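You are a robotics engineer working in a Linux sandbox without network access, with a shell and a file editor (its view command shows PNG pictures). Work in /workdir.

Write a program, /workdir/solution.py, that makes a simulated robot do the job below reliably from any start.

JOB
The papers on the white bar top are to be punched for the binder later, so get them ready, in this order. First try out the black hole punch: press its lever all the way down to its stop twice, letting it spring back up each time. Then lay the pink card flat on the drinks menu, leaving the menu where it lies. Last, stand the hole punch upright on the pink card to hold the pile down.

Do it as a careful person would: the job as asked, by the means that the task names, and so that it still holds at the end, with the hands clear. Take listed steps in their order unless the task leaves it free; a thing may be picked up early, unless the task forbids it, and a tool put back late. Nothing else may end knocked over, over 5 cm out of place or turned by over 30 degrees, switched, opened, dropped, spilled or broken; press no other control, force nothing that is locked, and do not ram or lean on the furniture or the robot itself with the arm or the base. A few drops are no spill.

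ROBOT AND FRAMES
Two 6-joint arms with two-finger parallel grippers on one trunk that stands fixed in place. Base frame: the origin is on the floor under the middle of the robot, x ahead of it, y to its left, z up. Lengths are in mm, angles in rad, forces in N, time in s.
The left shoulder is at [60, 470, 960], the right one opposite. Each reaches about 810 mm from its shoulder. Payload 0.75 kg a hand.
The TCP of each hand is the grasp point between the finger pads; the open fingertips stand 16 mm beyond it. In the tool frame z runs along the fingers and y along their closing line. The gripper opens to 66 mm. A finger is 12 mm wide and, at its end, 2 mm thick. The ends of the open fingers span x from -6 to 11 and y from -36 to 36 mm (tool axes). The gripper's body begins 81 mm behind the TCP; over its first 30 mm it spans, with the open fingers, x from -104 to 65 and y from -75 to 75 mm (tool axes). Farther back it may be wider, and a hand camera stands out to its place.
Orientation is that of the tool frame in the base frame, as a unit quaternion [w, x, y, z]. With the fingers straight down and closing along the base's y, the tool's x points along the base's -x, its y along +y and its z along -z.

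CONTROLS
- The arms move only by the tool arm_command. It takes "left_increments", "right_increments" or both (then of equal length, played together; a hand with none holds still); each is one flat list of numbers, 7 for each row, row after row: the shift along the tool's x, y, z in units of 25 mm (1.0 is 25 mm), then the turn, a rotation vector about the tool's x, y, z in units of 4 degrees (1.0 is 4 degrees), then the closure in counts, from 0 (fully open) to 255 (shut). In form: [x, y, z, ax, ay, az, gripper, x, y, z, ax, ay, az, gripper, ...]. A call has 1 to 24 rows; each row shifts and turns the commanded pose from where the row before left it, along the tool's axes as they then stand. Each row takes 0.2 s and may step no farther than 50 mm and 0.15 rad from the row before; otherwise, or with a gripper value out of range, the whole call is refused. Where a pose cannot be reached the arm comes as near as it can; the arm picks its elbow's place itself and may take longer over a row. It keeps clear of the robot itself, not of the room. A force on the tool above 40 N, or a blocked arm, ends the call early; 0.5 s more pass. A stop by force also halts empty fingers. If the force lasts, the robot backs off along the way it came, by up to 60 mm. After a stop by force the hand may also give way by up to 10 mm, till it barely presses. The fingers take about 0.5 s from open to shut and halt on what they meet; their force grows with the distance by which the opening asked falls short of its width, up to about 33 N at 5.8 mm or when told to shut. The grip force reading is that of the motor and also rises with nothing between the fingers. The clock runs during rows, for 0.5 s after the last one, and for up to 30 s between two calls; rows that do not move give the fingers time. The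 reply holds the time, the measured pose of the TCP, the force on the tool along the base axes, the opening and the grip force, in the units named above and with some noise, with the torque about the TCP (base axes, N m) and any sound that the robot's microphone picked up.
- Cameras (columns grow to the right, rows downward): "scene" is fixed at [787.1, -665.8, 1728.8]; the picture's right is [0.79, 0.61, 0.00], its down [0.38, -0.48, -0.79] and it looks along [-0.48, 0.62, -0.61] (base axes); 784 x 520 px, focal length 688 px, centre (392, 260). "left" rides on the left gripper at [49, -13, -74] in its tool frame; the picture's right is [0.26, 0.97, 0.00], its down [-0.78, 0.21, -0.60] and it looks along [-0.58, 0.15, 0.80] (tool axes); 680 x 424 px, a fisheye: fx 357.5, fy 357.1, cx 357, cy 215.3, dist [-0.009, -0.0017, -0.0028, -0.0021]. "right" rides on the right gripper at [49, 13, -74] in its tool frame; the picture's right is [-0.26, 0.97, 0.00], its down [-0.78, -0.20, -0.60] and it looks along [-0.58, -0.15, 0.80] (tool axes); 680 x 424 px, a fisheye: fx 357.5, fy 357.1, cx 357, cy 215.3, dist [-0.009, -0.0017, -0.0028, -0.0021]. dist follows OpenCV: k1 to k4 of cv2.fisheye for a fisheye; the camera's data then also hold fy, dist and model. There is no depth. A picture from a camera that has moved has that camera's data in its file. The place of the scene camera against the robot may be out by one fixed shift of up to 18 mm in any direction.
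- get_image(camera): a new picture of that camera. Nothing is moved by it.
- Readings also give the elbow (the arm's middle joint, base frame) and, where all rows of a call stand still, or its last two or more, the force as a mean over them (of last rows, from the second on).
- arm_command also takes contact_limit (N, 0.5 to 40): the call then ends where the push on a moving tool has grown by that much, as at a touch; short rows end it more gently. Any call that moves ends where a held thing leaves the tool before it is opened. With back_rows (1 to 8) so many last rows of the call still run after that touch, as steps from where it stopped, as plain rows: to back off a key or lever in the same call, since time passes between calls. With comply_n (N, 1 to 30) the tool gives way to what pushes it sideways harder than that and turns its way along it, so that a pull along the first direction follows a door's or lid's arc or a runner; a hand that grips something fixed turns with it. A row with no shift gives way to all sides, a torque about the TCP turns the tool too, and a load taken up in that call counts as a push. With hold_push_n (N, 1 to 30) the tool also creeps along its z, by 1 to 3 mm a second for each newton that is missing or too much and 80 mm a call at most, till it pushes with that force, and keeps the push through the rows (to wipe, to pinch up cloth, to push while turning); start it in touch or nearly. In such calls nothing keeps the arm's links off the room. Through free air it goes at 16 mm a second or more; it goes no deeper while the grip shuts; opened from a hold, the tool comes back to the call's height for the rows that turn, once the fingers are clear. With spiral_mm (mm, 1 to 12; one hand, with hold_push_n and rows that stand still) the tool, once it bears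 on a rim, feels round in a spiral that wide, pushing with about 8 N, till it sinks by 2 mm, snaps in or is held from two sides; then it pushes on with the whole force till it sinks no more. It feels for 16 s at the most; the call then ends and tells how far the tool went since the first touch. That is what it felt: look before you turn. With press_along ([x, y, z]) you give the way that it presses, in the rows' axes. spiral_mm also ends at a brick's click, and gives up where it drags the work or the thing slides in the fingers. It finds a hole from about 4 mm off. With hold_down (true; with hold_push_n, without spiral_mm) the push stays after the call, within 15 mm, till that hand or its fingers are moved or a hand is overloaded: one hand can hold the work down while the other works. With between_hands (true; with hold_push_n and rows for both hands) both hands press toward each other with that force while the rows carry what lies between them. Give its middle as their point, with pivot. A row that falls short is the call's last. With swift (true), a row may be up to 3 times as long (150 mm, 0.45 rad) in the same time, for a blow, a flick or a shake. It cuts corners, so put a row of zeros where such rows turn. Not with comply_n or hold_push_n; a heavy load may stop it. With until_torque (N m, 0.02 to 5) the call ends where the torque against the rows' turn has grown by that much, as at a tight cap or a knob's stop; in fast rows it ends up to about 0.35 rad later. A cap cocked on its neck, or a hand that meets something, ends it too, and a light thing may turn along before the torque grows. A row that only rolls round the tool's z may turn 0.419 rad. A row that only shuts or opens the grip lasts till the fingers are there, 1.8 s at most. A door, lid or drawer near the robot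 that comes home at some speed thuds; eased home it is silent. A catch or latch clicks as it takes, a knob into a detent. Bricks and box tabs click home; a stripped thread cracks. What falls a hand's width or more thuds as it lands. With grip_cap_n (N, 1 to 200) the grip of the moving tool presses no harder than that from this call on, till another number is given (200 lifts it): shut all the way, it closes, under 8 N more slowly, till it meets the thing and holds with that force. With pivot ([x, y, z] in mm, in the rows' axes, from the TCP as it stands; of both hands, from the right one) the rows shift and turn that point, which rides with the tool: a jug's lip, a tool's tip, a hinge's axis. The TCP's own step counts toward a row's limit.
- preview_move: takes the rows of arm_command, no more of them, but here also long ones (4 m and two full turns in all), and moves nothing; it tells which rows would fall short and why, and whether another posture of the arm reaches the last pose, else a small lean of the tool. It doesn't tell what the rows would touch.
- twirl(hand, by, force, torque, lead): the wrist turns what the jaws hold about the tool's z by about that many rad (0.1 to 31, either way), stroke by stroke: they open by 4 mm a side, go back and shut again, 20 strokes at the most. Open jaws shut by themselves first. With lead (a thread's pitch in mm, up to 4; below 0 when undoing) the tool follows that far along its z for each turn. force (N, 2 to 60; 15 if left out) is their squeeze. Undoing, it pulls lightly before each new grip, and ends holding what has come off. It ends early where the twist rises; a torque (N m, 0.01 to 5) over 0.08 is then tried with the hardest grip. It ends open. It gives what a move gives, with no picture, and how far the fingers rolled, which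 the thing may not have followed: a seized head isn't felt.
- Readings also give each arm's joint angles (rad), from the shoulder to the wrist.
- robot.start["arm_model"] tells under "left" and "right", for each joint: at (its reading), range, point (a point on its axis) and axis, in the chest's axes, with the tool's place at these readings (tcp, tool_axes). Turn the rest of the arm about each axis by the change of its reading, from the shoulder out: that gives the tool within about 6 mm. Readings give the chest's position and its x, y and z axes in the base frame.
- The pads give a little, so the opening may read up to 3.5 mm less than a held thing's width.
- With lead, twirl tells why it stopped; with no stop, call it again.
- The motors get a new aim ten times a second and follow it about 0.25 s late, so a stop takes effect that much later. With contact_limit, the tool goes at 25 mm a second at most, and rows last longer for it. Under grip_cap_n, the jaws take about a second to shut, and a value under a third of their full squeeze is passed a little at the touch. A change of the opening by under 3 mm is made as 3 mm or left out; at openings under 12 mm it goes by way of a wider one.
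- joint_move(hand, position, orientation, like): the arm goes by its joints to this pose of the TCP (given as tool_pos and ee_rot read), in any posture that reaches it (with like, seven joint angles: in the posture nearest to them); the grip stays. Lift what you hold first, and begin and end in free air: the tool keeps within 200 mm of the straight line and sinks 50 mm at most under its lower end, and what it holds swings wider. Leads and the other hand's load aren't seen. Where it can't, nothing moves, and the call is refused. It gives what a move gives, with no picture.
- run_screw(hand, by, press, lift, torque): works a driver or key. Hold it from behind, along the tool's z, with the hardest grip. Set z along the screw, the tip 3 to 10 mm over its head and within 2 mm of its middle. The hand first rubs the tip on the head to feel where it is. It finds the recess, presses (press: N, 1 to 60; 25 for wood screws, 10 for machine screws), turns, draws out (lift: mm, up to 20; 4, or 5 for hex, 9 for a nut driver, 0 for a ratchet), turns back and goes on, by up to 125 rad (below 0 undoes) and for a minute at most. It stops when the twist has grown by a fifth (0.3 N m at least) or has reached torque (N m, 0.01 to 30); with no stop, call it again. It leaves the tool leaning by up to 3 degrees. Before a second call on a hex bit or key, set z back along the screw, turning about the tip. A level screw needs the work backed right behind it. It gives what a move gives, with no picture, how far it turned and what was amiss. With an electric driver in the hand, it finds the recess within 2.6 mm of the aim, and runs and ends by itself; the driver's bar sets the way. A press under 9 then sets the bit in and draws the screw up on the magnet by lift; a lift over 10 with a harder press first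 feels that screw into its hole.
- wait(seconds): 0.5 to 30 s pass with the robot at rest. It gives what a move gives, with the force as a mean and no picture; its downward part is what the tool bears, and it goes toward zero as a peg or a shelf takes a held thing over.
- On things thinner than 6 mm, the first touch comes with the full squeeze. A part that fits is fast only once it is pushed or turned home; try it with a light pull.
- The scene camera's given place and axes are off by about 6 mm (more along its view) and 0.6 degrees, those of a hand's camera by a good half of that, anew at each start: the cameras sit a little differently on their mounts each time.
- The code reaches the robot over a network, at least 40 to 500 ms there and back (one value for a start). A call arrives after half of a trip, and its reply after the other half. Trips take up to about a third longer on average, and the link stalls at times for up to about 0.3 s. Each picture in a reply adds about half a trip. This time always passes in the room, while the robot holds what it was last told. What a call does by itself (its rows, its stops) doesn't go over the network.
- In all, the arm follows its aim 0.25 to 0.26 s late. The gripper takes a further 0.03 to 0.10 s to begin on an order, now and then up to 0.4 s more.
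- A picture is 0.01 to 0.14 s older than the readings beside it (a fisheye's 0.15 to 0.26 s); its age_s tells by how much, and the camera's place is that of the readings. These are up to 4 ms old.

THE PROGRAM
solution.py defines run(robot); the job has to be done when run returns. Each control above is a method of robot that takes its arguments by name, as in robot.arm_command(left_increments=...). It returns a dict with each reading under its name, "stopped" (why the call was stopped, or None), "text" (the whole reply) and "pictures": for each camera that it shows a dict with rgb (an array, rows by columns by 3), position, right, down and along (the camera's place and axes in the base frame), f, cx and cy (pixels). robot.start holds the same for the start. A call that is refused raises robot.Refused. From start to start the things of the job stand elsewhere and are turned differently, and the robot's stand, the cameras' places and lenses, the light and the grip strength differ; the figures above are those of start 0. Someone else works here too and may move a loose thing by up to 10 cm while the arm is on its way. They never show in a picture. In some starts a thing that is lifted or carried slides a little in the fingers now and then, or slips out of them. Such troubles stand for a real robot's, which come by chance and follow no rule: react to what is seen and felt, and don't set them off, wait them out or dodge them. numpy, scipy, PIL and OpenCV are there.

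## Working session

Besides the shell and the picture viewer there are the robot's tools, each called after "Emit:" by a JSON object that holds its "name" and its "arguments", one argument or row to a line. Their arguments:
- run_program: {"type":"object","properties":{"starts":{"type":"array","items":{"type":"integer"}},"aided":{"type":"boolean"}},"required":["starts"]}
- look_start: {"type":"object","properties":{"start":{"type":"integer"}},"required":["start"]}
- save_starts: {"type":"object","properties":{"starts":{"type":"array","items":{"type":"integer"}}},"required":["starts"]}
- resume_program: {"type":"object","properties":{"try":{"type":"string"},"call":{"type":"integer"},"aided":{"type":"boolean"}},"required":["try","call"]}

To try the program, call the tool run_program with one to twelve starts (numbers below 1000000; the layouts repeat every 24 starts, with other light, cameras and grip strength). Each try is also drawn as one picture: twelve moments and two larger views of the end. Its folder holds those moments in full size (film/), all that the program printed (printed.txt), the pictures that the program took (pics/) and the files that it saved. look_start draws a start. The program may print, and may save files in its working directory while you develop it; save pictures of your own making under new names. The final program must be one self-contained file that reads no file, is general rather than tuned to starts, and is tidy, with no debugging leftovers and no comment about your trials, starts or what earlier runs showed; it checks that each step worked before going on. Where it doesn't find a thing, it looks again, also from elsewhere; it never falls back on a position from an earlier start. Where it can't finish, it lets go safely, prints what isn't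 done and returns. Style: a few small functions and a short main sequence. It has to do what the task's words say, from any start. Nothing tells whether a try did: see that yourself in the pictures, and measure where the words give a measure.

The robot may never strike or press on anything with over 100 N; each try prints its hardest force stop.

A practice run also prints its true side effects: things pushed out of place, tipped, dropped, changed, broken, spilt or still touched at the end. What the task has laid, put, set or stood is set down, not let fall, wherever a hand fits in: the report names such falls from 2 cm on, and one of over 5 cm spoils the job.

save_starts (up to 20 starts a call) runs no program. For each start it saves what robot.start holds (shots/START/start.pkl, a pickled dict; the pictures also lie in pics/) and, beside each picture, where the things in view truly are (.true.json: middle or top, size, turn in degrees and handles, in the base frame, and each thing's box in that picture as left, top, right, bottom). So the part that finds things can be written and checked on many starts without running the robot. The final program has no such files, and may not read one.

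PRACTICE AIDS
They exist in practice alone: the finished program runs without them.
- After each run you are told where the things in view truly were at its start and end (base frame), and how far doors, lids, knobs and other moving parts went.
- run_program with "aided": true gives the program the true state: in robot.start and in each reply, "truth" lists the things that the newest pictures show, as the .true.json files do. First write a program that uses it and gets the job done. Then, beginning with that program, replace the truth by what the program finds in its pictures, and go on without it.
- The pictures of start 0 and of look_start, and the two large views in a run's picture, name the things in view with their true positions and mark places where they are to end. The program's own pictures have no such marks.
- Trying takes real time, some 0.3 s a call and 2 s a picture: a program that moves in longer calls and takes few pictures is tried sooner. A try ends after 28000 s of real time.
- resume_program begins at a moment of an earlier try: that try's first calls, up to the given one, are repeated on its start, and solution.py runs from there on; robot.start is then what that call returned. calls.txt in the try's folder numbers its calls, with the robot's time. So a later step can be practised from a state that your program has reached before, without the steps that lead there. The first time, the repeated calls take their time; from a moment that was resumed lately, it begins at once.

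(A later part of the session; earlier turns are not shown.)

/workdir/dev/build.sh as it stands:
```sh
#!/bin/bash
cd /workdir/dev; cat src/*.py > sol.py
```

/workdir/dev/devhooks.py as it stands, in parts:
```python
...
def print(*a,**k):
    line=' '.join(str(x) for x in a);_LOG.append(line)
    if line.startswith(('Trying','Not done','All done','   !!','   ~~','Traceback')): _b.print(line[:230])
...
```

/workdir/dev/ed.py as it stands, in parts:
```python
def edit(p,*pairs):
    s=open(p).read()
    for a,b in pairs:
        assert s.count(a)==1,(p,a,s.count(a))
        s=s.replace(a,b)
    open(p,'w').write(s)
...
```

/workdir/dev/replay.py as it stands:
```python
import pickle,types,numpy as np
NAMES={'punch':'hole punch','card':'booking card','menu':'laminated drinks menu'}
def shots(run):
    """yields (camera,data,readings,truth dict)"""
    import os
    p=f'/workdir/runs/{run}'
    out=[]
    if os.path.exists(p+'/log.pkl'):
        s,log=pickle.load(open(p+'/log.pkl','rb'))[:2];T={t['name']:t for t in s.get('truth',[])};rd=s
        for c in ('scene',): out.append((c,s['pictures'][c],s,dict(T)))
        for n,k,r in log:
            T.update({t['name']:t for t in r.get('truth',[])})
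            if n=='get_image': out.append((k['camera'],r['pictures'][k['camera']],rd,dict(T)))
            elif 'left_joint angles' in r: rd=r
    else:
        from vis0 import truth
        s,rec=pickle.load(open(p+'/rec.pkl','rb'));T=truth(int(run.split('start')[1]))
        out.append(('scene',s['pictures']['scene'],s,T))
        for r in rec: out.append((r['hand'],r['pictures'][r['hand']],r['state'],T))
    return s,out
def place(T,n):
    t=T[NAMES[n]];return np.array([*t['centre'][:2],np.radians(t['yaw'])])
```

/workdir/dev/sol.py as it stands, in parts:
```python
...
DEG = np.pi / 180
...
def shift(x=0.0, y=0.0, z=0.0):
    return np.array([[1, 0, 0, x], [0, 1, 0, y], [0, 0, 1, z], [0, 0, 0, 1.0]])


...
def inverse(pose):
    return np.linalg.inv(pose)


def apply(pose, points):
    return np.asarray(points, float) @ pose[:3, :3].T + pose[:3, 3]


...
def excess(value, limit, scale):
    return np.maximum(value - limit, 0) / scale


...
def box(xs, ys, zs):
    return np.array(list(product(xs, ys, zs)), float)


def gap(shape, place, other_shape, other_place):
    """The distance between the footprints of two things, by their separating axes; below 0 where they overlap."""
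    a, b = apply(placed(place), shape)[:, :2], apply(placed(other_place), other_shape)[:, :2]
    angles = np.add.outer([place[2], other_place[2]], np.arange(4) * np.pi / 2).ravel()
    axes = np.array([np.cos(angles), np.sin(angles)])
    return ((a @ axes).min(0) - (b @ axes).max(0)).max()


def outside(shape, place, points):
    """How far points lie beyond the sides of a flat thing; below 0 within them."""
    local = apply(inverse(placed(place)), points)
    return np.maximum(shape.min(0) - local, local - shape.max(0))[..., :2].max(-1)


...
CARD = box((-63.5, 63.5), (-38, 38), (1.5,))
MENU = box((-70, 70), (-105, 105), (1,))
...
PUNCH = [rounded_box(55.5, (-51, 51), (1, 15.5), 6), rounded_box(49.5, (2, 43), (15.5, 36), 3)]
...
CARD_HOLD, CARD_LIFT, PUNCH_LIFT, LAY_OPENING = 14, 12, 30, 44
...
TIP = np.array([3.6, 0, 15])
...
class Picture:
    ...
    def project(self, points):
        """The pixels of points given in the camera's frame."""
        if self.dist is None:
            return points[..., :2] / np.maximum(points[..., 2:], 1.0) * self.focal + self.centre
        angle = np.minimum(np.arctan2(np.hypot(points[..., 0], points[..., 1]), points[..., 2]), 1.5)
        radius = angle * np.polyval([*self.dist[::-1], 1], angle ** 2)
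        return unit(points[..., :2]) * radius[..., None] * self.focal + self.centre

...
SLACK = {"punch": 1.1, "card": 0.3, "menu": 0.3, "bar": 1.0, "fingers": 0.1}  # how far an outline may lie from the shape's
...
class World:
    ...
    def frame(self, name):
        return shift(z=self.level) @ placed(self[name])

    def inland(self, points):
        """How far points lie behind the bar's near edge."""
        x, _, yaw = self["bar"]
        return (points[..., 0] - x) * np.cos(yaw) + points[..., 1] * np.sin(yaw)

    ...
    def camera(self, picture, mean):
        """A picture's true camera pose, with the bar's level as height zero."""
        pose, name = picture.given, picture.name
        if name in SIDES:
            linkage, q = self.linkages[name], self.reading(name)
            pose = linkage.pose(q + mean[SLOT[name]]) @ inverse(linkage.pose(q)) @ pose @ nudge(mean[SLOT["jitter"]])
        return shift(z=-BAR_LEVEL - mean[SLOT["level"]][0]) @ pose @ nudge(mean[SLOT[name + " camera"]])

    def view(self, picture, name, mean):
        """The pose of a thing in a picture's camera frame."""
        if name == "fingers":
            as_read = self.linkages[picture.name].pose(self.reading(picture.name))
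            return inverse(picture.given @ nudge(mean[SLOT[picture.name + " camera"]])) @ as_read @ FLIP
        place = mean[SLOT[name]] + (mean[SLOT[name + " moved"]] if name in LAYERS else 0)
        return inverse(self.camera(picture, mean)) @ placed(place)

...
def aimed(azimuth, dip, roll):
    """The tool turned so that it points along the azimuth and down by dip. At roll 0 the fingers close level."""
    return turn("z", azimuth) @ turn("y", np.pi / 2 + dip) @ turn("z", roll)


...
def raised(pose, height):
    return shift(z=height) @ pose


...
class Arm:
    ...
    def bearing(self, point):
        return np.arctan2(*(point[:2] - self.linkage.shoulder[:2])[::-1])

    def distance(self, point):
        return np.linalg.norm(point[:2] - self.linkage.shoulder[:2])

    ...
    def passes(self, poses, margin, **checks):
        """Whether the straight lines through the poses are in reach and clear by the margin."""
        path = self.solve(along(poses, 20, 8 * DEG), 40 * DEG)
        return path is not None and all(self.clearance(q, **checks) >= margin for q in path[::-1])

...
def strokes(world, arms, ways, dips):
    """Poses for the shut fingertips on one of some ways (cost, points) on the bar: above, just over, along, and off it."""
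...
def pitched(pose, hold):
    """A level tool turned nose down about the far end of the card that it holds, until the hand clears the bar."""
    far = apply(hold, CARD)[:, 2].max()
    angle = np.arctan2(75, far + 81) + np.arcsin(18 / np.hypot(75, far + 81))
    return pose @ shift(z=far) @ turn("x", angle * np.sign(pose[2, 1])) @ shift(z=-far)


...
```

```bash
cd /workdir/dev; sed -n 900,1324p sol.py
```

```text
            room = [min(gap(CARD, place, MENU, world["menu"]), gap(CARD, place, PUNCH[0], world["punch"])) for place in places]
            if min(room) < min(room[0] - 2, 15) or gap(CARD, end, MENU, world["menu"]) < (20 if short else 5):
                continue
            if next(plan_pinch(world, arms, end), None) is None:
                break
            stops = [place + inward * max(depth + short - world.inland(place[:2]), 0) for place in way[1:]]
            yield from slides(world, arms, [card, *stops])


def plan_centre(world, arms):
    """Strokes that bring a card which lies partly on the menu to its middle, or else to the bar's edge."""
    for shunt in (-12, -35, 12, 35):
        yield from slides(world, arms, [world["card"], apply(placed(world["menu"]), [0, shunt, 0])])
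    yield from plan_slide(world, arms)


def plan_pinch(world, arms, place=None):
    """Poses for a card that juts out: before it, near it, at it, and lifted. Only where it can then be laid on the menu."""
    edge = raised(world.frame("bar"), CARD_THICK / 2)
    card = world.frame("card") if place is None else raised(placed(place), world.level)
    middle, options = apply(inverse(edge), card[:3, 3]), []
    for azimuth, aside, roll in product(range(-50, 51, 10), range(-60, 61, 6), (-90, 90)):
        pose = edge @ tip_at([-6 - abs(azimuth) / 10, middle[1] + aside, 0], aimed(azimuth * DEG, 0, roll * DEG))
        pads = apply(inverse(card) @ pose, TIP + box((-4, 4), (0,), (0, -13)))
        askew = abs(apply(inverse(pose), card[:3, 3])[0] - TIP[0])
        if np.all(np.abs(pads[:, :2]) < CARD.max(0)[:2]) and askew < 25:
            poses = [pose @ shift(z=-60), pose @ shift(z=-30), pose, raised(pitched(pose, inverse(pose) @ card), CARD_LIFT)]
            options += [(askew / 5 + abs(azimuth) / 30 + excess(arm.distance(world["menu"]), 690, 8), arm, poses) for arm in arms]
    for arm, poses in ranked(options):
        if (arm.passes(poses[:1], 20) and arm.passes(poses[:3], 12, fingers=None) and arm.passes(poses[2:], 8, fingers=None)
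                and next(plan_lay(world, arm, poses[3], inverse(poses[2]) @ card), None)):
            yield arm, poses


def pitched(pose, hold):
    """A level tool turned nose down about the far end of the card that it holds, until the hand clears the bar."""
    far = apply(hold, CARD)[:, 2].max()
    angle = np.arctan2(75, far + 81) + np.arcsin(18 / np.hypot(75, far + 81))
    return pose @ shift(z=far) @ turn("x", angle * np.sign(pose[2, 1])) @ shift(z=-far)


def plan_lay(world, arm, start, hold):
    """Poses for a held card: above the menu, touching it, let down on the lower fingertip, drawn back, and clear."""
    menu, options = raised(world.frame("menu"), MENU_THICK), []
    card = apply(hold, CARD)
    inside = np.arange(-30, 15)[np.all(np.abs(apply(inverse(hold), box((TIP[0],), (0,), range(-30, 15)))[:, :2]) < CARD.max(0)[:2], 1)]
    near = inside.min(initial=5)
    for yaw, shunt in product(range(0, 360, 15), (-12, -35, 12)):
        target = menu @ placed([0, shunt, yaw * DEG])
        beyond = outside(MENU, world["menu"], apply(target, CARD)).max()
        flat = target @ inverse(hold)
        azimuth, roll = np.arctan2(flat[1, 2], flat[0, 2]), np.sign(start[2, 1]) * np.pi / 2
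        touch = pitched(flat, hold)
        for dip in (55, 47, 40):
            attitude = aimed(azimuth, dip * DEG, roll)
            under = [np.r_[apply(flat, [TIP[0], 0, near + z])[:2], menu[2, 3] + height] for z, height in ((7, 7), (-22, 11))]
            low, back = (tip_at(point + attitude[:3, 1] * np.sign(roll) * LAY_OPENING / 2, attitude) for point in under)
            cost = (55 - dip) / 6 + max(beyond + 8, 0) / 3 + abs(shunt + 12) / 12
            options.append((cost, arm, [raised(touch, CARD_LIFT), touch, low, back, raised(back, 60)]))
    return ((arm, poses) for arm, poses in ranked(options)
            if arm.passes(poses, 9, fingers=None) and arm.passes([start, poses[0]], 12, fingers=0))


def lever_grips():
    """Poses in the punch's frame for pinching the lever by its faces, each with a cost."""
    for swing, roll, extra in product(range(-60, 61, 15), (-90, 90), (3, 6, 9)):
        pose = shift(*LEVER_GRIP) @ turn("x", -LEVER_SLOPE) @ aimed((90 + swing) * DEG, extra * DEG, roll * DEG)
        yield (swing / 25) ** 2 + extra / 3, shift(x=0.45 * swing) @ pose @ shift(x=-TIP[0])


def plan_lift(world, arms, bend=0):
    """Poses for the punch: before its lever, near it, pinching it, and lifted.

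    Only where it can then be stood on the card, with the elbow bent by so much all the way.
    """
    frame = world.frame("punch")
    options = [(cost, arm, [*(frame @ grip @ shift(z=z) for z in (-65, -30, 0)), raised(frame @ grip, PUNCH_LIFT)])
               for cost, grip in lever_grips() for arm in arms]
    for arm, poses in ranked(options):
        if arm.solve(poses)[:, 2].min() > bend and arm.passes(poses, 9, fingers=None, punch=[]):
            stand = next(plan_stand(world, arm, poses[3], inverse(poses[2]) @ frame), None)
            if stand and arm.solve(stand[1])[:, 2].min() > bend:
                yield arm, poses


def stands(arm, start, hold, frame):
    """Poses for the held punch: above the middle of a frame, standing there, and drawn back."""
    options = []
    for yaw, shunt in product(range(0, 360, 10), (0, -12, 12)):
        pose = frame @ placed([shunt, 0, yaw * DEG]) @ inverse(hold)
        swing = np.linalg.norm(unnudge(inverse(start) @ pose)[3:]) / DEG
        cost = swing / 40 + abs(wrap(yaw, 90)) / 30 + abs(shunt) / 4
        options.append((cost, arm, [raised(pose, PUNCH_LIFT), pose, pose @ shift(z=-65)]))
    return ((arm, poses) for arm, poses in islice(ranked(options), 25)
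            if arm.passes([start, *poses], 9, fingers=None, punch=[]))


def plan_stand(world, arm, start, hold):
    return stands(arm, start, hold, raised(world.frame("card"), MENU_THICK + CARD_THICK))


def plan_aside(world, arm, start, hold):
    """Stands on the bare bar, beside the menu."""
    aside = world["menu"][1] + 230 * np.sign(arm.linkage.shoulder[1])
    return stands(arm, start, hold, world.frame("bar") @ shift(130, aside))


def pushed(place, contact, force, length):
    """The places that the punch goes through while a fingertip pushes it so far, at a point and in a direction of its own."""
    spin = (contact[0] * force[1] - contact[1] * force[0]) / FOOT_RADIUS ** 2
    speed = np.linalg.norm(force[:2] + spin * np.array([-contact[1], contact[0]]))
    places = [place]
    for _ in range(8):
        places.append(places[-1] + placed([0, 0, places[-1][2]])[:3, :3] @ [*force[:2], spin] * length / speed / 8)
    return places


def awkwardness(world, arms, place):
    """Roughly how many pushes it takes until a hand can bring the punch from a place to the card at ease."""
    def pushes(arm):
        wrists = place[:2] - 220 * np.column_stack([np.cos(azimuths), np.sin(azimuths)]) - arm.linkage.shoulder[:2]
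        bends = np.abs(wrap(azimuths - np.arctan2(wrists[:, 1], wrists[:, 0]))) / DEG
        costs = excess(np.abs(turns), 35, 30) + excess(np.linalg.norm(wrists, axis=1), 500, 30) + excess(bends, 75, 15)
        return costs.min() + excess(arm.distance(place), 600, 100) + excess(arm.distance(world["card"]), 735, 4)

    turns = np.arange(-180, 180, 2)
    azimuths = place[2] + (90 + turns) * DEG
    return min(pushes(arm) for arm in arms)


def plan_nudge(world, arms, least=-1):
    """Poses for a push at the punch's base that gains so much: above, beside it, along the push, back and above again."""
    place, options = world["punch"], []
    room = min(gap(PUNCH[0], place, MENU, world["menu"]) - 2, 15)
    inland = min(world.inland(place[:2]), 80)
    for face, end, slant, length in product(range(4), (-1, 0, 1), (0, 15 * DEG), (28, 45, 65, 90)):
        inward = turn("z", face * np.pi / 2)[:3, :3]
        half = np.abs(inward.T @ PUNCH[0].max(0))
        contact = inward @ [-half[0], end * (half[1] - 17), 8]
        places = pushed(place, contact, inward @ [np.cos(slant), end * np.sin(slant), 0], length)
        gain = awkwardness(world, arms, place) - awkwardness(world, arms, places[-1])
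        if gain < least or any(gap(PUNCH[0], p, MENU, world["menu"]) < room or world.inland(p[:2]) < inland for p in places[1:]):
            continue
        points = [apply(raised(placed(p), world.level), contact - away * inward[:, 0])
                  for p, away in [(place, 18), *((p, 0) for p in places[::2]), (places[-1], 15)]]
        for arm in arms:
            for cost, attitude in fingertip_attitudes(arm, points[1]):
                poses = [tip_at(point, attitude) for point in points]
                options.append((cost / 3 - 6 * gain, arm, [poses[0] @ shift(z=-90), *poses, poses[-1] @ shift(z=-90)]))
    return ((arm, poses) for arm, poses in ranked(options)
            if arm.passes(poses[:1], 15) and arm.passes(poses, 12, fingers=None, punch=[])
            and arm.passes(poses[:2], 6, fingers=0, bar=False) and arm.passes(poses[2:3], 2, fingers=0, punch=PUNCH[1:]))


# ------------------------------------------------------------------------------------------- steps

def alone(arms, arm):
    """Parks every arm but this one."""
    for other in arms:
        if other is not arm:
            other.park()
    return arm


def survey(world, arms):
    """Searches the bar, and has each hand look at the things from several sides, which calibrates it."""
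    alone(arms, None)
    world.see("scene")
    for arm, own, way in zip(arms, ("punch", "card"), (1, -1)):
        for y in way * np.array([400, 200, 0]):
            if not set(LAYERS) <= world.found:
                arm.look([world["bar"][0] + 180, y], 0)
        for name, roll in (("menu", -130), (own, -50), (own, 40), ("menu", 120)):
            if name in world.found:
                arm.look(world[name], way * roll * DEG)
        arm.park()
    missing = {*LAYERS, "edge"} - world.found
    if missing:
        raise Trouble("cannot find the " + " or the ".join(sorted(missing)))


def find(world, arms, name):
    """Looks for a thing from above, then from other sides, and then anywhere on the bar."""
    nearest = sorted(arms, key=lambda arm: arm.distance(world[name]))
    for arm, roll in product(nearest, (None, -70 * DEG, 70 * DEG)):
        if name in alone(arms, arm).look(world[name], roll) or name in world.see("scene"):
            return
    world.found.remove(name)
    world.unsure.add(name)
    world.expect(name, world[name])
    survey(world, arms)


def find_things(world, arms):
    if not {*LAYERS, "edge"} <= world.found:
        survey(world, arms)
    while world.unsure:
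        if world.unsure == {"card"} and world.covered:
            lift_punch(world, arms, plan_lift, plan_aside)
        else:
            find(world, arms, max(world.unsure))


def apart(place, other):
    """How far the corners of a thing lie from those of the same thing at another place."""
    return np.hypot(*(place - other)[:2]) + 70 * abs(wrap(place[2] - other[2]))


def glance(world, arm):
    """The things that the scene camera and the hand's camera show from where the arm is."""
    return world.see(arm.side) | world.see("scene")


def approach(world, arms, name, planner, opening):
    """Takes a hand through the first two poses of a plan for a thing, and returns the arm and the plan's poses.

    It looks at each of the two, and plans anew if anything has been moved meanwhile.
    """
    def unmoved():
        return all(apart(world[thing], place) < 10 for thing, place in places.items())

    def updated():
        return [placed(world[name]) @ inverse(placed(places[name])) @ pose for pose in poses]

    confirmed = False
    for _ in range(5):
        places = {thing: world[thing] for thing in LAYERS}
        arm, poses = first(planner(world, arms), f"get at the {name}")
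        alone(arms, arm).arrive(poses[0], opening)
        if name not in glance(world, arm) and not confirmed:
            find(world, arms, name)
            confirmed = True
        elif unmoved():
            arm.line(updated()[1])
            arm.settle(2)
            glance(world, arm)
            if unmoved():
                return arm, updated()
            arm.line(poses[0])
    raise Trouble(f"the {name} is not where it was seen")


def press_to_stop(world, arm, pose):
    """Presses down to a pose and beyond it. Tells whether the force rose while the fingertips stayed at its height."""
    arm.line(pose)
    heights = [np.inf] * 2
    for depth in range(4, 81, 4):
        heights.append(arm.tip[2] - apply(pose, TIP)[2])
        push, near = world.readings[arm.side + "_ft_force"][2], abs(heights[-1]) <= 9
        if push > 30 or push > 26 and heights[-3] - heights[-1] < 1.5 or heights[-1] < -12:
            return near
        if not arm.attempt(raised(pose, -depth)):
            return near and push > 20
    return False


def press_lever(world, arms):
    """Presses the lever to its stop with the shut fingertips, and lets it spring back."""
    arm, (above, over, down, _) = approach(world, arms, "punch", plan_press, 0)
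    world.touched("punch", world["punch"])
    at_stop = press_to_stop(world, arm, down)
    arm.line(over, above)
    if "punch" not in glance(world, arm):  # its outline fits only with the lever up
        find(world, arms, "punch")
    leverage = HINGE[1] - apply(inverse(world.frame("punch")) @ down, TIP)[1]
    if not at_stop or leverage < 42:
        raise Trouble("the lever was not felt at its stop")
    world.presses += 1


def slide_card(world, arms, planner):
    """Slides the card over the bar with the fingertips. If it does not follow, the other method is tried next."""
    arm, (_, _, *way, off) = approach(world, arms, "card", planner, 0)
    before, stroke = world["card"], (way[-1] - way[0])[:2, 3]
    world.touched("card", before + [*stroke, 0])
    for depth in (10, 15, 20):
        arm.line(raised(way[0], -depth))
        if arm.tip[2] > apply(arm.pose, TIP)[2] + 6:
            break
    arm.line(*[raised(pose, -depth) for pose in way[1:]], off, step=8)
    find(world, arms, "card")
    if np.linalg.norm((world["card"] - before)[:2]) < 0.35 * np.linalg.norm(stroke):
        world.slippery = not world.slippery


def holds(arm, name):
    least, most = PINCHED[name]
    return least < arm.width < most


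def take(world, arm, name, poses):
    """Pinches a thing by its faces and lifts it."""
    *_, at, lifted = poses
    arm.line(at)
    arm.settle(1.5)
    world.held[name] = arm.side, inverse(arm.pose) @ world.frame(name)
    arm.grip(0)
    if not holds(arm, name):
        raise Trouble(f"the fingers missed the {name}")
    arm.line(lifted, step=5)


def carry(world, arm, name, onto, planner):
    """Brings a held thing above another, and follows that one if it has been moved meanwhile. Returns the plan's poses."""
    for _ in range(5):
        place = world[onto]
        _, poses = first(planner(world, arm, arm.pose, world.held[name][1]), f"reach the {onto}")
        arrived = arm.attempt(raised(arm.pose, max(poses[0][2, 3] - arm.pose[2, 3], 0)), poses[0])
        if not holds(arm, name):
            raise Trouble(f"the {name} has slipped out")
        arm.settle(3)
        world.see("scene")
        if arrived and apart(world[onto], place) < 10:
            return poses
    raise Trouble(f"cannot get above the {onto}")


def lay_card(world, arms):
    """Slides the card until it juts out over the bar's edge; once it does, takes it and lays it on the menu."""
    card = world["card"]
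    if world.covered:
        return lift_punch(world, arms, plan_lift, plan_aside)
    if gap(CARD, card, MENU, world["menu"]) < -8:
        return slide_card(world, arms, plan_centre)
    if world.inland(card[:2]) > pinch_depth(world, card) + 6 or not next(plan_pinch(world, arms), None):
        return slide_card(world, arms, plan_slide)
    arm, poses = approach(world, arms, "card", plan_pinch, 36)
    take(world, arm, "card", poses)
    _, touch, low, back, clear = carry(world, arm, "card", "menu", plan_lay)
    arm.line(touch, step=5)
    world.released("card")
    arm.grip(24)
    arm.line(low, step=5, opening=LAY_OPENING)
    arm.line(back, clear, step=5)


def push_punch(world, arms, planner):
    """Pushes the punch at its base, to bring its lever round to a hand."""
    arm, (_, _, *push) = approach(world, arms, "punch", planner, 0)
    world.touched("punch", world["punch"])
    arm.line(*push, step=6)


def lift_punch(world, arms, planner, destination=plan_stand):
    """Takes the punch by its lever and stands it elsewhere."""
    arm, poses = approach(world, arms, "punch", planner, 44)
    take(world, arm, "punch", poses)
    arm.settle(3)
    _, standing, back = carry(world, arm, "punch", "card", destination)
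    put_down(world, arm, "punch", standing)
    arm.line(back)


def stand_punch(world, arms):
    """Lifts the punch if a hand can do so at ease, or else pushes it if that helps, or else does what it can."""
    for step, planner in ((lift_punch, partial(plan_lift, bend=45 * DEG)), (push_punch, partial(plan_nudge, least=0.3)),
                          (lift_punch, plan_lift), (push_punch, plan_nudge)):
        if next(planner(world, arms), None):
            return step(world, arms, planner)
    raise Trouble("no way to get at the punch")


def put_down(world, arm, name, pose):
    """Lowers a held thing until it bears on what is under it, and opens the fingers clear of it."""
    arm.attempt(raised(pose, -6), step=4)
    world.released(name)
    arm.grip(44)
    arm.sag = np.zeros(6)
    arm.line(pose)
    arm.settle(2)


def let_go(world, arms):
    """After a trouble: sets down what a hand holds, parks the arms and has the things looked at again."""
    for arm in arms:
        for name, (side, hold) in list(world.held.items()):
            if side == arm.side and holds(arm, name):
                height = np.vstack([apply(arm.pose @ hold, part) for part in SHAPES[name]])[:, 2].min() - world.level
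                put_down(world, arm, name, raised(arm.pose, min(3 - height, 0)))
            elif side == arm.side:
                world.released(name)
                arm.grip(min(arm.width + 14, 66))
                arm.attempt(arm.pose @ shift(z=-60))
        if arm.clearance(arm.goal + world[arm.side]) < 25:
            arm.attempt(arm.pose @ shift(z=-60)) or arm.attempt(raised(arm.pose, 60))
    alone(arms, None)
    pile = list(SHAPES)
    world.unsure |= {name for i, name in enumerate(pile)
                     if all(gap(SHAPES[name][0], world[name], SHAPES[top][0], world[top]) > 0 for top in pile[:i])}
    world.see("scene")


def remaining(world):
    """The steps that have not yet been seen or felt to be done, in their order."""
    overhang = outside(MENU, world["menu"], apply(world.frame("card"), CARD)).max()
    laid = not {"card", "menu"} & world.unsure and overhang < 28
    offset = apply(inverse(world.frame("card")), world.frame("punch")[:3, 3])[:2]
    steps = [("find the things on the bar", find_things, not world.unsure and "edge" in world.found),
             ("press the punch's lever twice", press_lever, world.presses >= 2),
             ("lay the card on the menu", lay_card, laid),
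             ("stand the punch on the card", stand_punch, laid and not world.unsure and np.all(np.abs(offset) < (26, 18)))]
    return [(words, step) for words, step, done in steps if not done]


def succeeds(words, step, world, arms):
    try:
        step(world, arms)
    except Exception as trouble:  # a refused call or an unusable picture is treated like any other trouble
        print(f"Trying to {words}: {trouble}.")
        return False
    return True


def run(robot):
    world = World(robot)
    arms = [Arm(world, side) for side in SIDES]
    troubles = 0
    for _ in range(60):
        if not remaining(world) or troubles >= 7:
            break
        if not succeeds(*remaining(world)[0], world, arms):
            troubles += 1
            succeeds("let go", let_go, world, arms)
    succeeds("park the arms", lambda *_: alone(arms, None), world, arms)
    print("Not done: " + "; ".join(words for words, _ in remaining(world)) + "." if remaining(world) else "All done.")
```

```bash
cd /workdir/dev; cp -r src src_v021; grep -n '.\{121,\}' src/*.py | awk '{print length($0)": "$0}' | cut -c1-220; cat ed.py; python3 - <<'E'
import ast,re
s=open('sol.py').read()
t=ast.parse(s)
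names=set()
for n in ast.walk(t):
    if isinstance(n,(ast.FunctionDef,ast.ClassDef)): names.add(n.name)
for n in t.body:
    if isinstance(n,ast.Assign):
        for x in ast.walk(n):
            if isinstance(x,ast.Name) and isinstance(x.ctx,ast.Store): names.add(x.id)
print([n for n in names if len(re.findall(r'\b'+n+r'\b',s))<2])
E
```

```text
144: src/30_vision.py:52:                         "dark": np.clip(2.5 * (0.85 - light), 0, 1), "ink": np.clip(20 * cv2.blur(stroke, (15, 15)), 0, 1)}
142: src/40_world.py:11:SLACK = {"punch": 1.1, "card": 0.3, "menu": 0.3, "bar": 1.0, "fingers": 0.1}  # how far an outline may lie from the shape's
149: src/40_world.py:157:        pixels = picture.project(apply(inverse(self.camera(picture, self.mean)), grid[np.minimum(away, self.inland(grid)) > 12]))
143: src/40_world.py:220:        """A thing's outline as the picture shows it: rows of point, pixel and normal; how many could show; of how many."""
142: src/40_world.py:246:        noise = 1.5 * np.hypot(1, SLACK[name] * picture.focal[0] / np.linalg.norm(self.view(picture, name, guess)[:3, 3]))
141: src/50_motion.py:34:    return np.vstack([np.unique(np.linspace(part[:, None], part[None], count).reshape(-1, 3), axis=0) for part in parts])
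141: src/50_motion.py:72:        """The least distance of the arm from the bar and these parts of the punch. fingers is their opening, or None."""
142: src/50_motion.py:81:        return min((np.linalg.norm(np.maximum(gap, 0), axis=1) + np.minimum(gap.max(1), 0) - radii).min() for gap in gaps)
143: src/50_motion.py:161:        """Moves the tool along straight lines through the poses. A stop of the stretched arm may be only its friction."""
146: src/60_plans.py:23:        yield abs(swing) / 25 + (65 - dip) / 8 + abs(roll) / 40, aimed(arm.bearing(point) + swing * DEG, dip * DEG, roll * DEG)
142: src/60_plans.py:43:    """Poses for the shut fingertips on one of some ways (cost, points) on the bar: above, just over, along, and off it."""
143: src/60_plans.py:50:            if world.inland(apply(poses[2], TIP)) > 10 and arm.passes(poses[:1], 25) and arm.passes(poses, 15, fingers=None)
158: src/60_plans.py:71:    return strokes(world, arms, [(0, points)] * int(outside(MENU, world["menu"], np.linspace(*points, 9)).min() > 8), (65, 55, 45, 38, 32))
146: src/60_plans.py:89:            room = [min(gap(CARD, place, MENU, world["menu"]), gap(CARD, place, PUNCH[0], world["punch"])) for place in places]
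144: src/60_plans.py:106:    """Poses for a card that juts out: before it, near it, at it, and lifted. Only where it can then be laid on the menu."""
144: src/60_plans.py:115:            poses = [pose @ shift(z=-60), pose @ shift(z=-30), pose, raised(pitched(pose, inverse(pose) @ card), CARD_LIFT)]
150: src/60_plans.py:116:            options += [(askew / 5 + abs(azimuth) / 30 + excess(arm.distance(world["menu"]), 690, 8), arm, poses) for arm in arms]
144: src/60_plans.py:118:        if (arm.passes(poses[:1], 20) and arm.passes(poses[:3], 12, fingers=None) and arm.passes(poses[2:], 8, fingers=None)
155: src/60_plans.py:134:    inside = np.arange(-30, 15)[np.all(np.abs(apply(inverse(hold), box((TIP[0],), (0,), range(-30, 15)))[:, :2]) < CARD.max(0)[:2], 1)]
145: src/60_plans.py:144:            under = [np.r_[apply(flat, [TIP[0], 0, near + z])[:2], menu[2, 3] + height] for z, height in ((7, 7), (-22, 11))]
146: src/60_plans.py:197:    """The places that the punch goes through while a fingertip pushes it so far, at a point and in a direction of its own."""
142: src/60_plans.py:220:    """Poses for a push at the punch's base that gains so much: above, beside it, along the push, back and above again."""
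149: src/60_plans.py:230:        if gain < least or any(gap(PUNCH[0], p, MENU, world["menu"]) < room or world.inland(p[:2]) < inland for p in places[1:]):
141: src/60_plans.py:240:            and arm.passes(poses[:2], 6, fingers=0, bar=False) and arm.passes(poses[2:3], 2, fingers=0, punch=PUNCH[1:]))
143: src/70_steps.py:152:    """Brings a held thing above another, and follows that one if it has been moved meanwhile. Returns the plan's poses."""
143: src/70_steps.py:249:             ("stand the punch on the card", stand_punch, laid and not world.unsure and np.all(np.abs(offset) < (26, 18)))]
def edit(p,*pairs):
    s=open(p).read()
    for a,b in pairs:
        assert s.count(a)==1,(p,a,s.count(a))
        s=s.replace(a,b)
    open(p,'w').write(s)
def between(p,a,b,new):
    s=open(p).read();i=s.index(a);j=s.index(b,i) if b else len(s);open(p,'w').write(s[:i]+new+s[j:])
['run', '__getitem__']
```

```bash
cd /workdir/dev; cp sol.py /tmp/sol_before.py; python3 - <<'E'
from ed import edit
edit('src/30_vision.py',
('''                         "dark": np.clip(2.5 * (0.85 - light), 0, 1), "ink": np.clip(20 * cv2.blur(stroke, (15, 15)), 0, 1)}''',
'''                         "dark": np.clip(2.5 * (0.85 - light), 0, 1),
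                         "ink": np.clip(20 * cv2.blur(stroke, (15, 15)), 0, 1)}'''))
edit('src/40_world.py',
('''  # how far an outline may lie from the shape's''','''  # how far off an outline may be'''),
('''        pixels = picture.project(apply(inverse(self.camera(picture, self.mean)), grid[np.minimum(away, self.inland(grid)) > 12]))
''','''        grid = grid[np.minimum(away, self.inland(grid)) > 12]
        pixels = picture.project(apply(inverse(self.camera(picture, self.mean)), grid))
'''),
('''"""A thing's outline as the picture shows it: rows of point, pixel and normal; how many could show; of how many."""''',
 '''"""A thing's outline in the picture: rows of point, pixel and normal; how many could show; of how many."""'''),
('''        noise = 1.5 * np.hypot(1, SLACK[name] * picture.focal[0] / np.linalg.norm(self.view(picture, name, guess)[:3, 3]))
''','''        distance = np.linalg.norm(self.view(picture, name, guess)[:3, 3])
        noise = 1.5 * np.hypot(1, SLACK[name] * picture.focal[0] / distance)
'''))
edit('src/50_motion.py',
('''    return np.vstack([np.unique(np.linspace(part[:, None], part[None], count).reshape(-1, 3), axis=0) for part in parts])''',
'''    return np.vstack([np.unique(np.linspace(part[:, None], part[None], count).reshape(-1, 3), axis=0)
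                      for part in parts])'''),
('''"""The least distance of the arm from the bar and these parts of the punch. fingers is their opening, or None."""''',
 '''"""The arm's least distance from the bar and these parts of the punch. fingers is their opening, or None."""'''),
('''        return min((np.linalg.norm(np.maximum(gap, 0), axis=1) + np.minimum(gap.max(1), 0) - radii).min() for gap in gaps)''',
'''        return min((np.linalg.norm(np.maximum(beyond, 0), axis=1) + np.minimum(beyond.max(1), 0) - radii).min()
                   for beyond in gaps)'''),
('''"""Moves the tool along straight lines through the poses. A stop of the stretched arm may be only its friction."""''',
 '''"""Moves the tool straight through the poses. A stop of the stretched arm may be only its friction."""'''),
)
edit('src/60_plans.py',
('''        yield abs(swing) / 25 + (65 - dip) / 8 + abs(roll) / 40, aimed(arm.bearing(point) + swing * DEG, dip * DEG, roll * DEG)''',
'''        cost = abs(swing) / 25 + (65 - dip) / 8 + abs(roll) / 40
        yield cost, aimed(arm.bearing(point) + swing * DEG, dip * DEG, roll * DEG)'''),
('''"""Poses for the shut fingertips on one of some ways (cost, points) on the bar: above, just over, along, and off it."""''',
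 '''"""Poses for the shut fingertips on one of some ways (cost, points): above, just over, along, and off it."""'''),
('''            if world.inland(apply(poses[2], TIP)) > 10 and arm.passes(poses[:1], 25) and arm.passes(poses, 15, fingers=None)
''','''            if world.inland(apply(poses[2], TIP)) > 10
            and arm.passes(poses[:1], 25) and arm.passes(poses, 15, fingers=None)
'''),
('''    return strokes(world, arms, [(0, points)] * int(outside(MENU, world["menu"], np.linspace(*points, 9)).min() > 8), (65, 55, 45, 38, 32))''',
'''    off_menu = outside(MENU, world["menu"], np.linspace(*points, 9)).min() > 8
    return strokes(world, arms, [(0, points)] if off_menu else [], (65, 55, 45, 38, 32))'''),
('''            room = [min(gap(CARD, place, MENU, world["menu"]), gap(CARD, place, PUNCH[0], world["punch"])) for place in places]''',
'''            room = [min(gap(CARD, place, MENU, world["menu"]), gap(CARD, place, PUNCH[0], world["punch"]))
                    for place in places]'''),
('''"""Poses for a card that juts out: before it, near it, at it, and lifted. Only where it can then be laid on the menu."""''',
 '''"""Poses for a card that juts out: before it, near it, at it, and lifted. Only where it can then be laid down."""'''),
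('''            poses = [pose @ shift(z=-60), pose @ shift(z=-30), pose, raised(pitched(pose, inverse(pose) @ card), CARD_LIFT)]
            options += [(askew / 5 + abs(azimuth) / 30 + excess(arm.distance(world["menu"]), 690, 8), arm, poses) for arm in arms]
''','''            lifted = raised(pitched(pose, inverse(pose) @ card), CARD_LIFT)
            poses, cost = [pose @ shift(z=-60), pose @ shift(z=-30), pose, lifted], askew / 5 + abs(azimuth) / 30
            options += [(cost + excess(arm.distance(world["menu"]), 690, 8), arm, poses) for arm in arms]
'''),
('''        if (arm.passes(poses[:1], 20) and arm.passes(poses[:3], 12, fingers=None) and arm.passes(poses[2:], 8, fingers=None)
''','''        if (arm.passes(poses[:1], 20) and arm.passes(poses[:3], 12, fingers=None)
                and arm.passes(poses[2:], 8, fingers=None)
'''),
('''    card = apply(hold, CARD)
    inside = np.arange(-30, 15)[np.all(np.abs(apply(inverse(hold), box((TIP[0],), (0,), range(-30, 15)))[:, :2]) < CARD.max(0)[:2], 1)]
    near = inside.min(initial=5)
''','''    finger = box((TIP[0],), (0,), range(-30, 15))
    near = finger[np.all(np.abs(apply(inverse(hold), finger)[:, :2]) < CARD.max(0)[:2], 1), 2].min(initial=5)
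'''),
('''            under = [np.r_[apply(flat, [TIP[0], 0, near + z])[:2], menu[2, 3] + height] for z, height in ((7, 7), (-22, 11))]''',
'''            under = [np.r_[apply(flat, [TIP[0], 0, near + z])[:2], menu[2, 3] + height]
                     for z, height in ((7, 7), (-22, 11))]'''),
('''"""The places that the punch goes through while a fingertip pushes it so far, at a point and in a direction of its own."""''',
 '''"""The places that the punch goes through while a fingertip pushes it so far. Point and force are in its frame."""'''),
('''"""Poses for a push at the punch's base that gains so much: above, beside it, along the push, back and above again."""''',
 '''"""Poses for a push at the punch's base that gains so much: above, beside it, along the push, back, and above."""'''),
('''        if gain < least or any(gap(PUNCH[0], p, MENU, world["menu"]) < room or world.inland(p[:2]) < inland for p in places[1:]):''',
'''        if gain < least or any(gap(PUNCH[0], p, MENU, world["menu"]) < room or world.inland(p[:2]) < inland
                               for p in places[1:]):'''),
('''            and arm.passes(poses[:2], 6, fingers=0, bar=False) and arm.passes(poses[2:3], 2, fingers=0, punch=PUNCH[1:]))''',
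'''            and arm.passes(poses[:2], 6, fingers=0, bar=False)
            and arm.passes(poses[2:3], 2, fingers=0, punch=PUNCH[1:]))'''),
)
edit('src/70_steps.py',
('''"""Brings a held thing above another, and follows that one if it has been moved meanwhile. Returns the plan's poses."""''',
 '''"""Brings a held thing above another, even if that one is moved meanwhile. Returns the plan's poses."""'''),
('''    offset = apply(inverse(world.frame("card")), world.frame("punch")[:3, 3])[:2]
''','''    offset = apply(inverse(world.frame("card")), world.frame("punch")[:3, 3])[:2]
    stood = laid and not world.unsure and np.all(np.abs(offset) < (26, 18))
'''),
('''stand_punch, laid and not world.unsure and np.all(np.abs(offset) < (26, 18)))]''','''stand_punch, stood)]'''),
)
E
./build.sh; python3 -m pyflakes sol.py; grep -c '.\{121,\}' sol.py; diff /tmp/sol_before.py sol.py | grep -c '^[<>]'; grep -n "card = apply(hold, CARD)" /tmp/sol_before.py; grep -n -A22 '^def plan_lay' sol.py; cat t_plan.py | head -60
```

```text
0
70
944:    card = apply(hold, CARD)
952:def plan_lay(world, arm, start, hold):
953-    """Poses for a held card: above the menu, touching it, let down on the lower fingertip, drawn back, and clear."""
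954-    menu, options = raised(world.frame("menu"), MENU_THICK), []
955-    finger = box((TIP[0],), (0,), range(-30, 15))
956-    near = finger[np.all(np.abs(apply(inverse(hold), finger)[:, :2]) < CARD.max(0)[:2], 1), 2].min(initial=5)
957-    for yaw, shunt in product(range(0, 360, 15), (-12, -35, 12)):
958-        target = menu @ placed([0, shunt, yaw * DEG])
959-        beyond = outside(MENU, world["menu"], apply(target, CARD)).max()
960-        flat = target @ inverse(hold)
961-        azimuth, roll = np.arctan2(flat[1, 2], flat[0, 2]), np.sign(start[2, 1]) * np.pi / 2
962-        touch = pitched(flat, hold)
963-        for dip in (55, 47, 40):
964-            attitude = aimed(azimuth, dip * DEG, roll)
965-            under = [np.r_[apply(flat, [TIP[0], 0, near + z])[:2], menu[2, 3] + height]
966-                     for z, height in ((7, 7), (-22, 11))]
967-            low, back = (tip_at(point + attitude[:3, 1] * np.sign(roll) * LAY_OPENING / 2, attitude) for point in under)
968-            cost = (55 - dip) / 6 + max(beyond + 8, 0) / 3 + abs(shunt + 12) / 12
969-            options.append((cost, arm, [raised(touch, CARD_LIFT), touch, low, back, raised(back, 60)]))
970-    return ((arm, poses) for arm, poses in ranked(options)
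971-            if arm.passes(poses, 9, fingers=None) and arm.passes([start, poses[0]], 12, fingers=0))
972-
973-
974-def lever_grips():
import sys,time,os
from sol import *
from replay import *
from vis0 import start,truth
np.set_printoptions(suppress=True,linewidth=200,precision=0)
def make(i,rng=None):
    s=start(i);T=truth(i);w=World(types.SimpleNamespace(start=s,joint_move=lambda **k: s,Refused=KeyError))
    for n in NAMES: w.mean[SLOT[n]]=place(T,n);w.found.add(n)
    w.mean[SLOT['bar']]=[380 if i%24 in (18,21) else 331,0,0]
    w.slippery=bool(os.environ.get('SLIP'))
    return w,[Arm(w,h) for h in SIDES]
def att(p): return f'az{np.arctan2(p[1,2],p[0,2])/DEG:.0f} d{-np.arcsin(p[2,2])/DEG:.0f}'
def el(a,P): return f' e{a.solve(P)[:,2].min()/DEG:.0f}'
def choose(w,arms):
    for kind,p in ((1,partial(plan_lift,bend=45*DEG)),(0,partial(plan_nudge,least=.3)),(1,plan_lift),(0,plan_nudge)):
        pl=next(p(w,arms),None)
        if pl: return kind,pl
    raise Trouble('no way')
def simulate(w,arms):
    o=[]
    try:
        a,P=first(plan_press(w,arms),'press');o.append(f'press {a.side[0]} {att(P[1])}'+el(a,P))
        for k in range(9):
            c=w['card']
            if w.inland(c[:2])<=pinch_depth(w,c)+6 and next(plan_pinch(w,arms),None): break
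            a,P=first(plan_slide(w,arms),'slide');d=(P[-1]-P[2])[:2,3];sw=abs(apply(P[2],TIP)[2]-w.level)<.5;w.mean[SLOT['card'][:2]]+=d-11*unit(d)*sw
            o.append(f'{"sweep" if sw else "drag"} {a.side[0]} {att(P[1])} {d}'+el(a,P))
        a,P=first(plan_pinch(w,arms),'pinch');hold=inverse(P[2])@w.frame('card')
        a,P=first(plan_lay(w,a,P[3],hold),'lay');o.append(f'lay {a.side[0]} {att(P[2])}'+el(a,P))
        C=P[1]@hold
        w.mean[SLOT['card']]=[C[0,3],C[1,3],np.arctan2(C[1,0],C[0,0])]
        for k in range(7):
            kind,pl=choose(w,arms)
            if kind: break
            a,P=pl;d0=(P[2]-P[1])[:2,3];d1=(P[-3]-P[-2])[:2,3];dy=wrap(np.arctan2(d1[1],d1[0])-np.arctan2(d0[1],d0[0]));c=apply(inverse(w.frame('punch')),apply(P[2],TIP));e=np.r_[apply(P[-3],TIP)[:2]-apply(turn('z',w['punch'][2]+dy),c)[:2],w['punch'][2]+dy]
            o.append(f'nudge {a.side[0]} {(e-w["punch"])/[1,1,DEG]}');w.mean[SLOT['punch']]=e
        a,P=pl;o.append(f'lift {a.side[0]} {att(P[1])} sw{wrap(np.arctan2(P[1][1,2],P[1][0,2])-w["punch"][2]-np.pi/2)/DEG:.0f}'+el(a,P))
        a,P=first(plan_stand(w,a,P[3],inverse(P[2])@w.frame('punch')),'stand');o.append(f'stand {att(P[1])}'+el(a,P))
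    except (Trouble,TypeError) as e: o.append('FAIL '+str(e))
    return o
if __name__=='__main__':
    for i in (map(int,sys.argv[1:]) if sys.argv[1:] else range(24)):
        t=time.time();print(i,' | '.join(simulate(*make(i))),round(time.time()-t,1),flush=True)
python3.13: No module named pyflakes
```

```bash
cd /workdir/dev; export OMP_NUM_THREADS=1; cat > lint.py <<'E'
import ast,builtins,symtable,sys
src=open('sol.py').read()
top=symtable.symtable(src,'sol','exec')
G={s.get_name() for s in top.get_symbols() if s.is_assigned() or s.is_imported() or s.is_namespace()}|set(dir(builtins))
def walk(t):
    for s in t.get_symbols():
        if s.is_global() and s.is_referenced() and s.get_name() not in G: print('undefined',t.get_name(),s.get_name())
    for c in t.get_children(): walk(c)
walk(top)
tree=ast.parse(src)
loads={n.id for n in ast.walk(tree) if isinstance(n,ast.Name) and isinstance(n.ctx,ast.Load)}
attrs={n.attr for n in ast.walk(tree) if isinstance(n,ast.Attribute) and isinstance(n.ctx,ast.Load)}
print('unused globals',[s.get_name() for s in top.get_symbols() if s.get_name() not in loads and s.get_name()!='run' and not s.get_name().startswith('_')])
print('unused attrs',{n.attr for n in ast.walk(tree) if isinstance(n,ast.Attribute) and isinstance(n.ctx,ast.Store)}-attrs)
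for f in ast.walk(tree):
    if isinstance(f,ast.FunctionDef):
        L={n.id for n in ast.walk(f) if isinstance(n,ast.Name) and isinstance(n.ctx,ast.Load)}
        S={n.id for n in ast.walk(f) if isinstance(n,ast.Name) and isinstance(n.ctx,ast.Store)}|{a.arg for a in f.args.args}
        u=S-L-{'_','self'}
        if u: print('unused',f.name,u)
        if f.name not in loads|attrs and not f.name.startswith('__') and f.name!='run': print('unused def',f.name)
E
python3 lint.py; python3 t_plan.py 0 5 13 18 | sed 's/ [0-9.]*$//' > /tmp/a.txt; cp sol.py /tmp/sol_after.py; cp /tmp/sol_before.py sol.py; python3 t_plan.py 0 5 13 18 | sed 's/ [0-9.]*$//' > /tmp/b.txt; ./build.sh; diff /tmp/a.txt /tmp/b.txt && echo same plans; cut -c1-200 /tmp/a.txt
```

```text
unused globals []
unused attrs set()
same plans
0 press l az-36 d55 e55 | drag r az28 d65 [-93.   0.] e83 | drag r az32 d65 [-14.   0.] e99 | lay r az22 d55 e61 | lift l az-16 d15 sw16 e98 | stand az-33 d15 e46
5 press l az-25 d65 e63 | drag r az30 d65 [-57.   0.] e90 | drag r az33 d65 [-14.   0.] e99 | lay r az66 d55 e57 | nudge l [ 41.  33. -38.] | lift l az61 d17 sw-31 e64 | stand az-18 d17 e90
13 press l az-31 d65 e71 | drag r az29 d52 [-231.  -20.] e58 | drag r az37 d65 [-14.   0.] e95 | lay r az13 d47 e56 | lift l az50 d18 sw-47 e77 | stand az-13 d18 e68
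18 press l az-34 d65 e73 | drag r az39 d58 [-89.   0.] e55 | drag r az43 d65 [-14.   0.] e66 | lay r az52 d40 e33 | lift l az30 d15 sw-16 e98 | stand az-1 d15 e75
```

```bash
cd /workdir/dev; ./build.sh; cp sol.py ../solution.py; cp sol.py final_v1.py; grep -c -i "truth\|pickle\|open(" ../solution.py
```

```text
0
```

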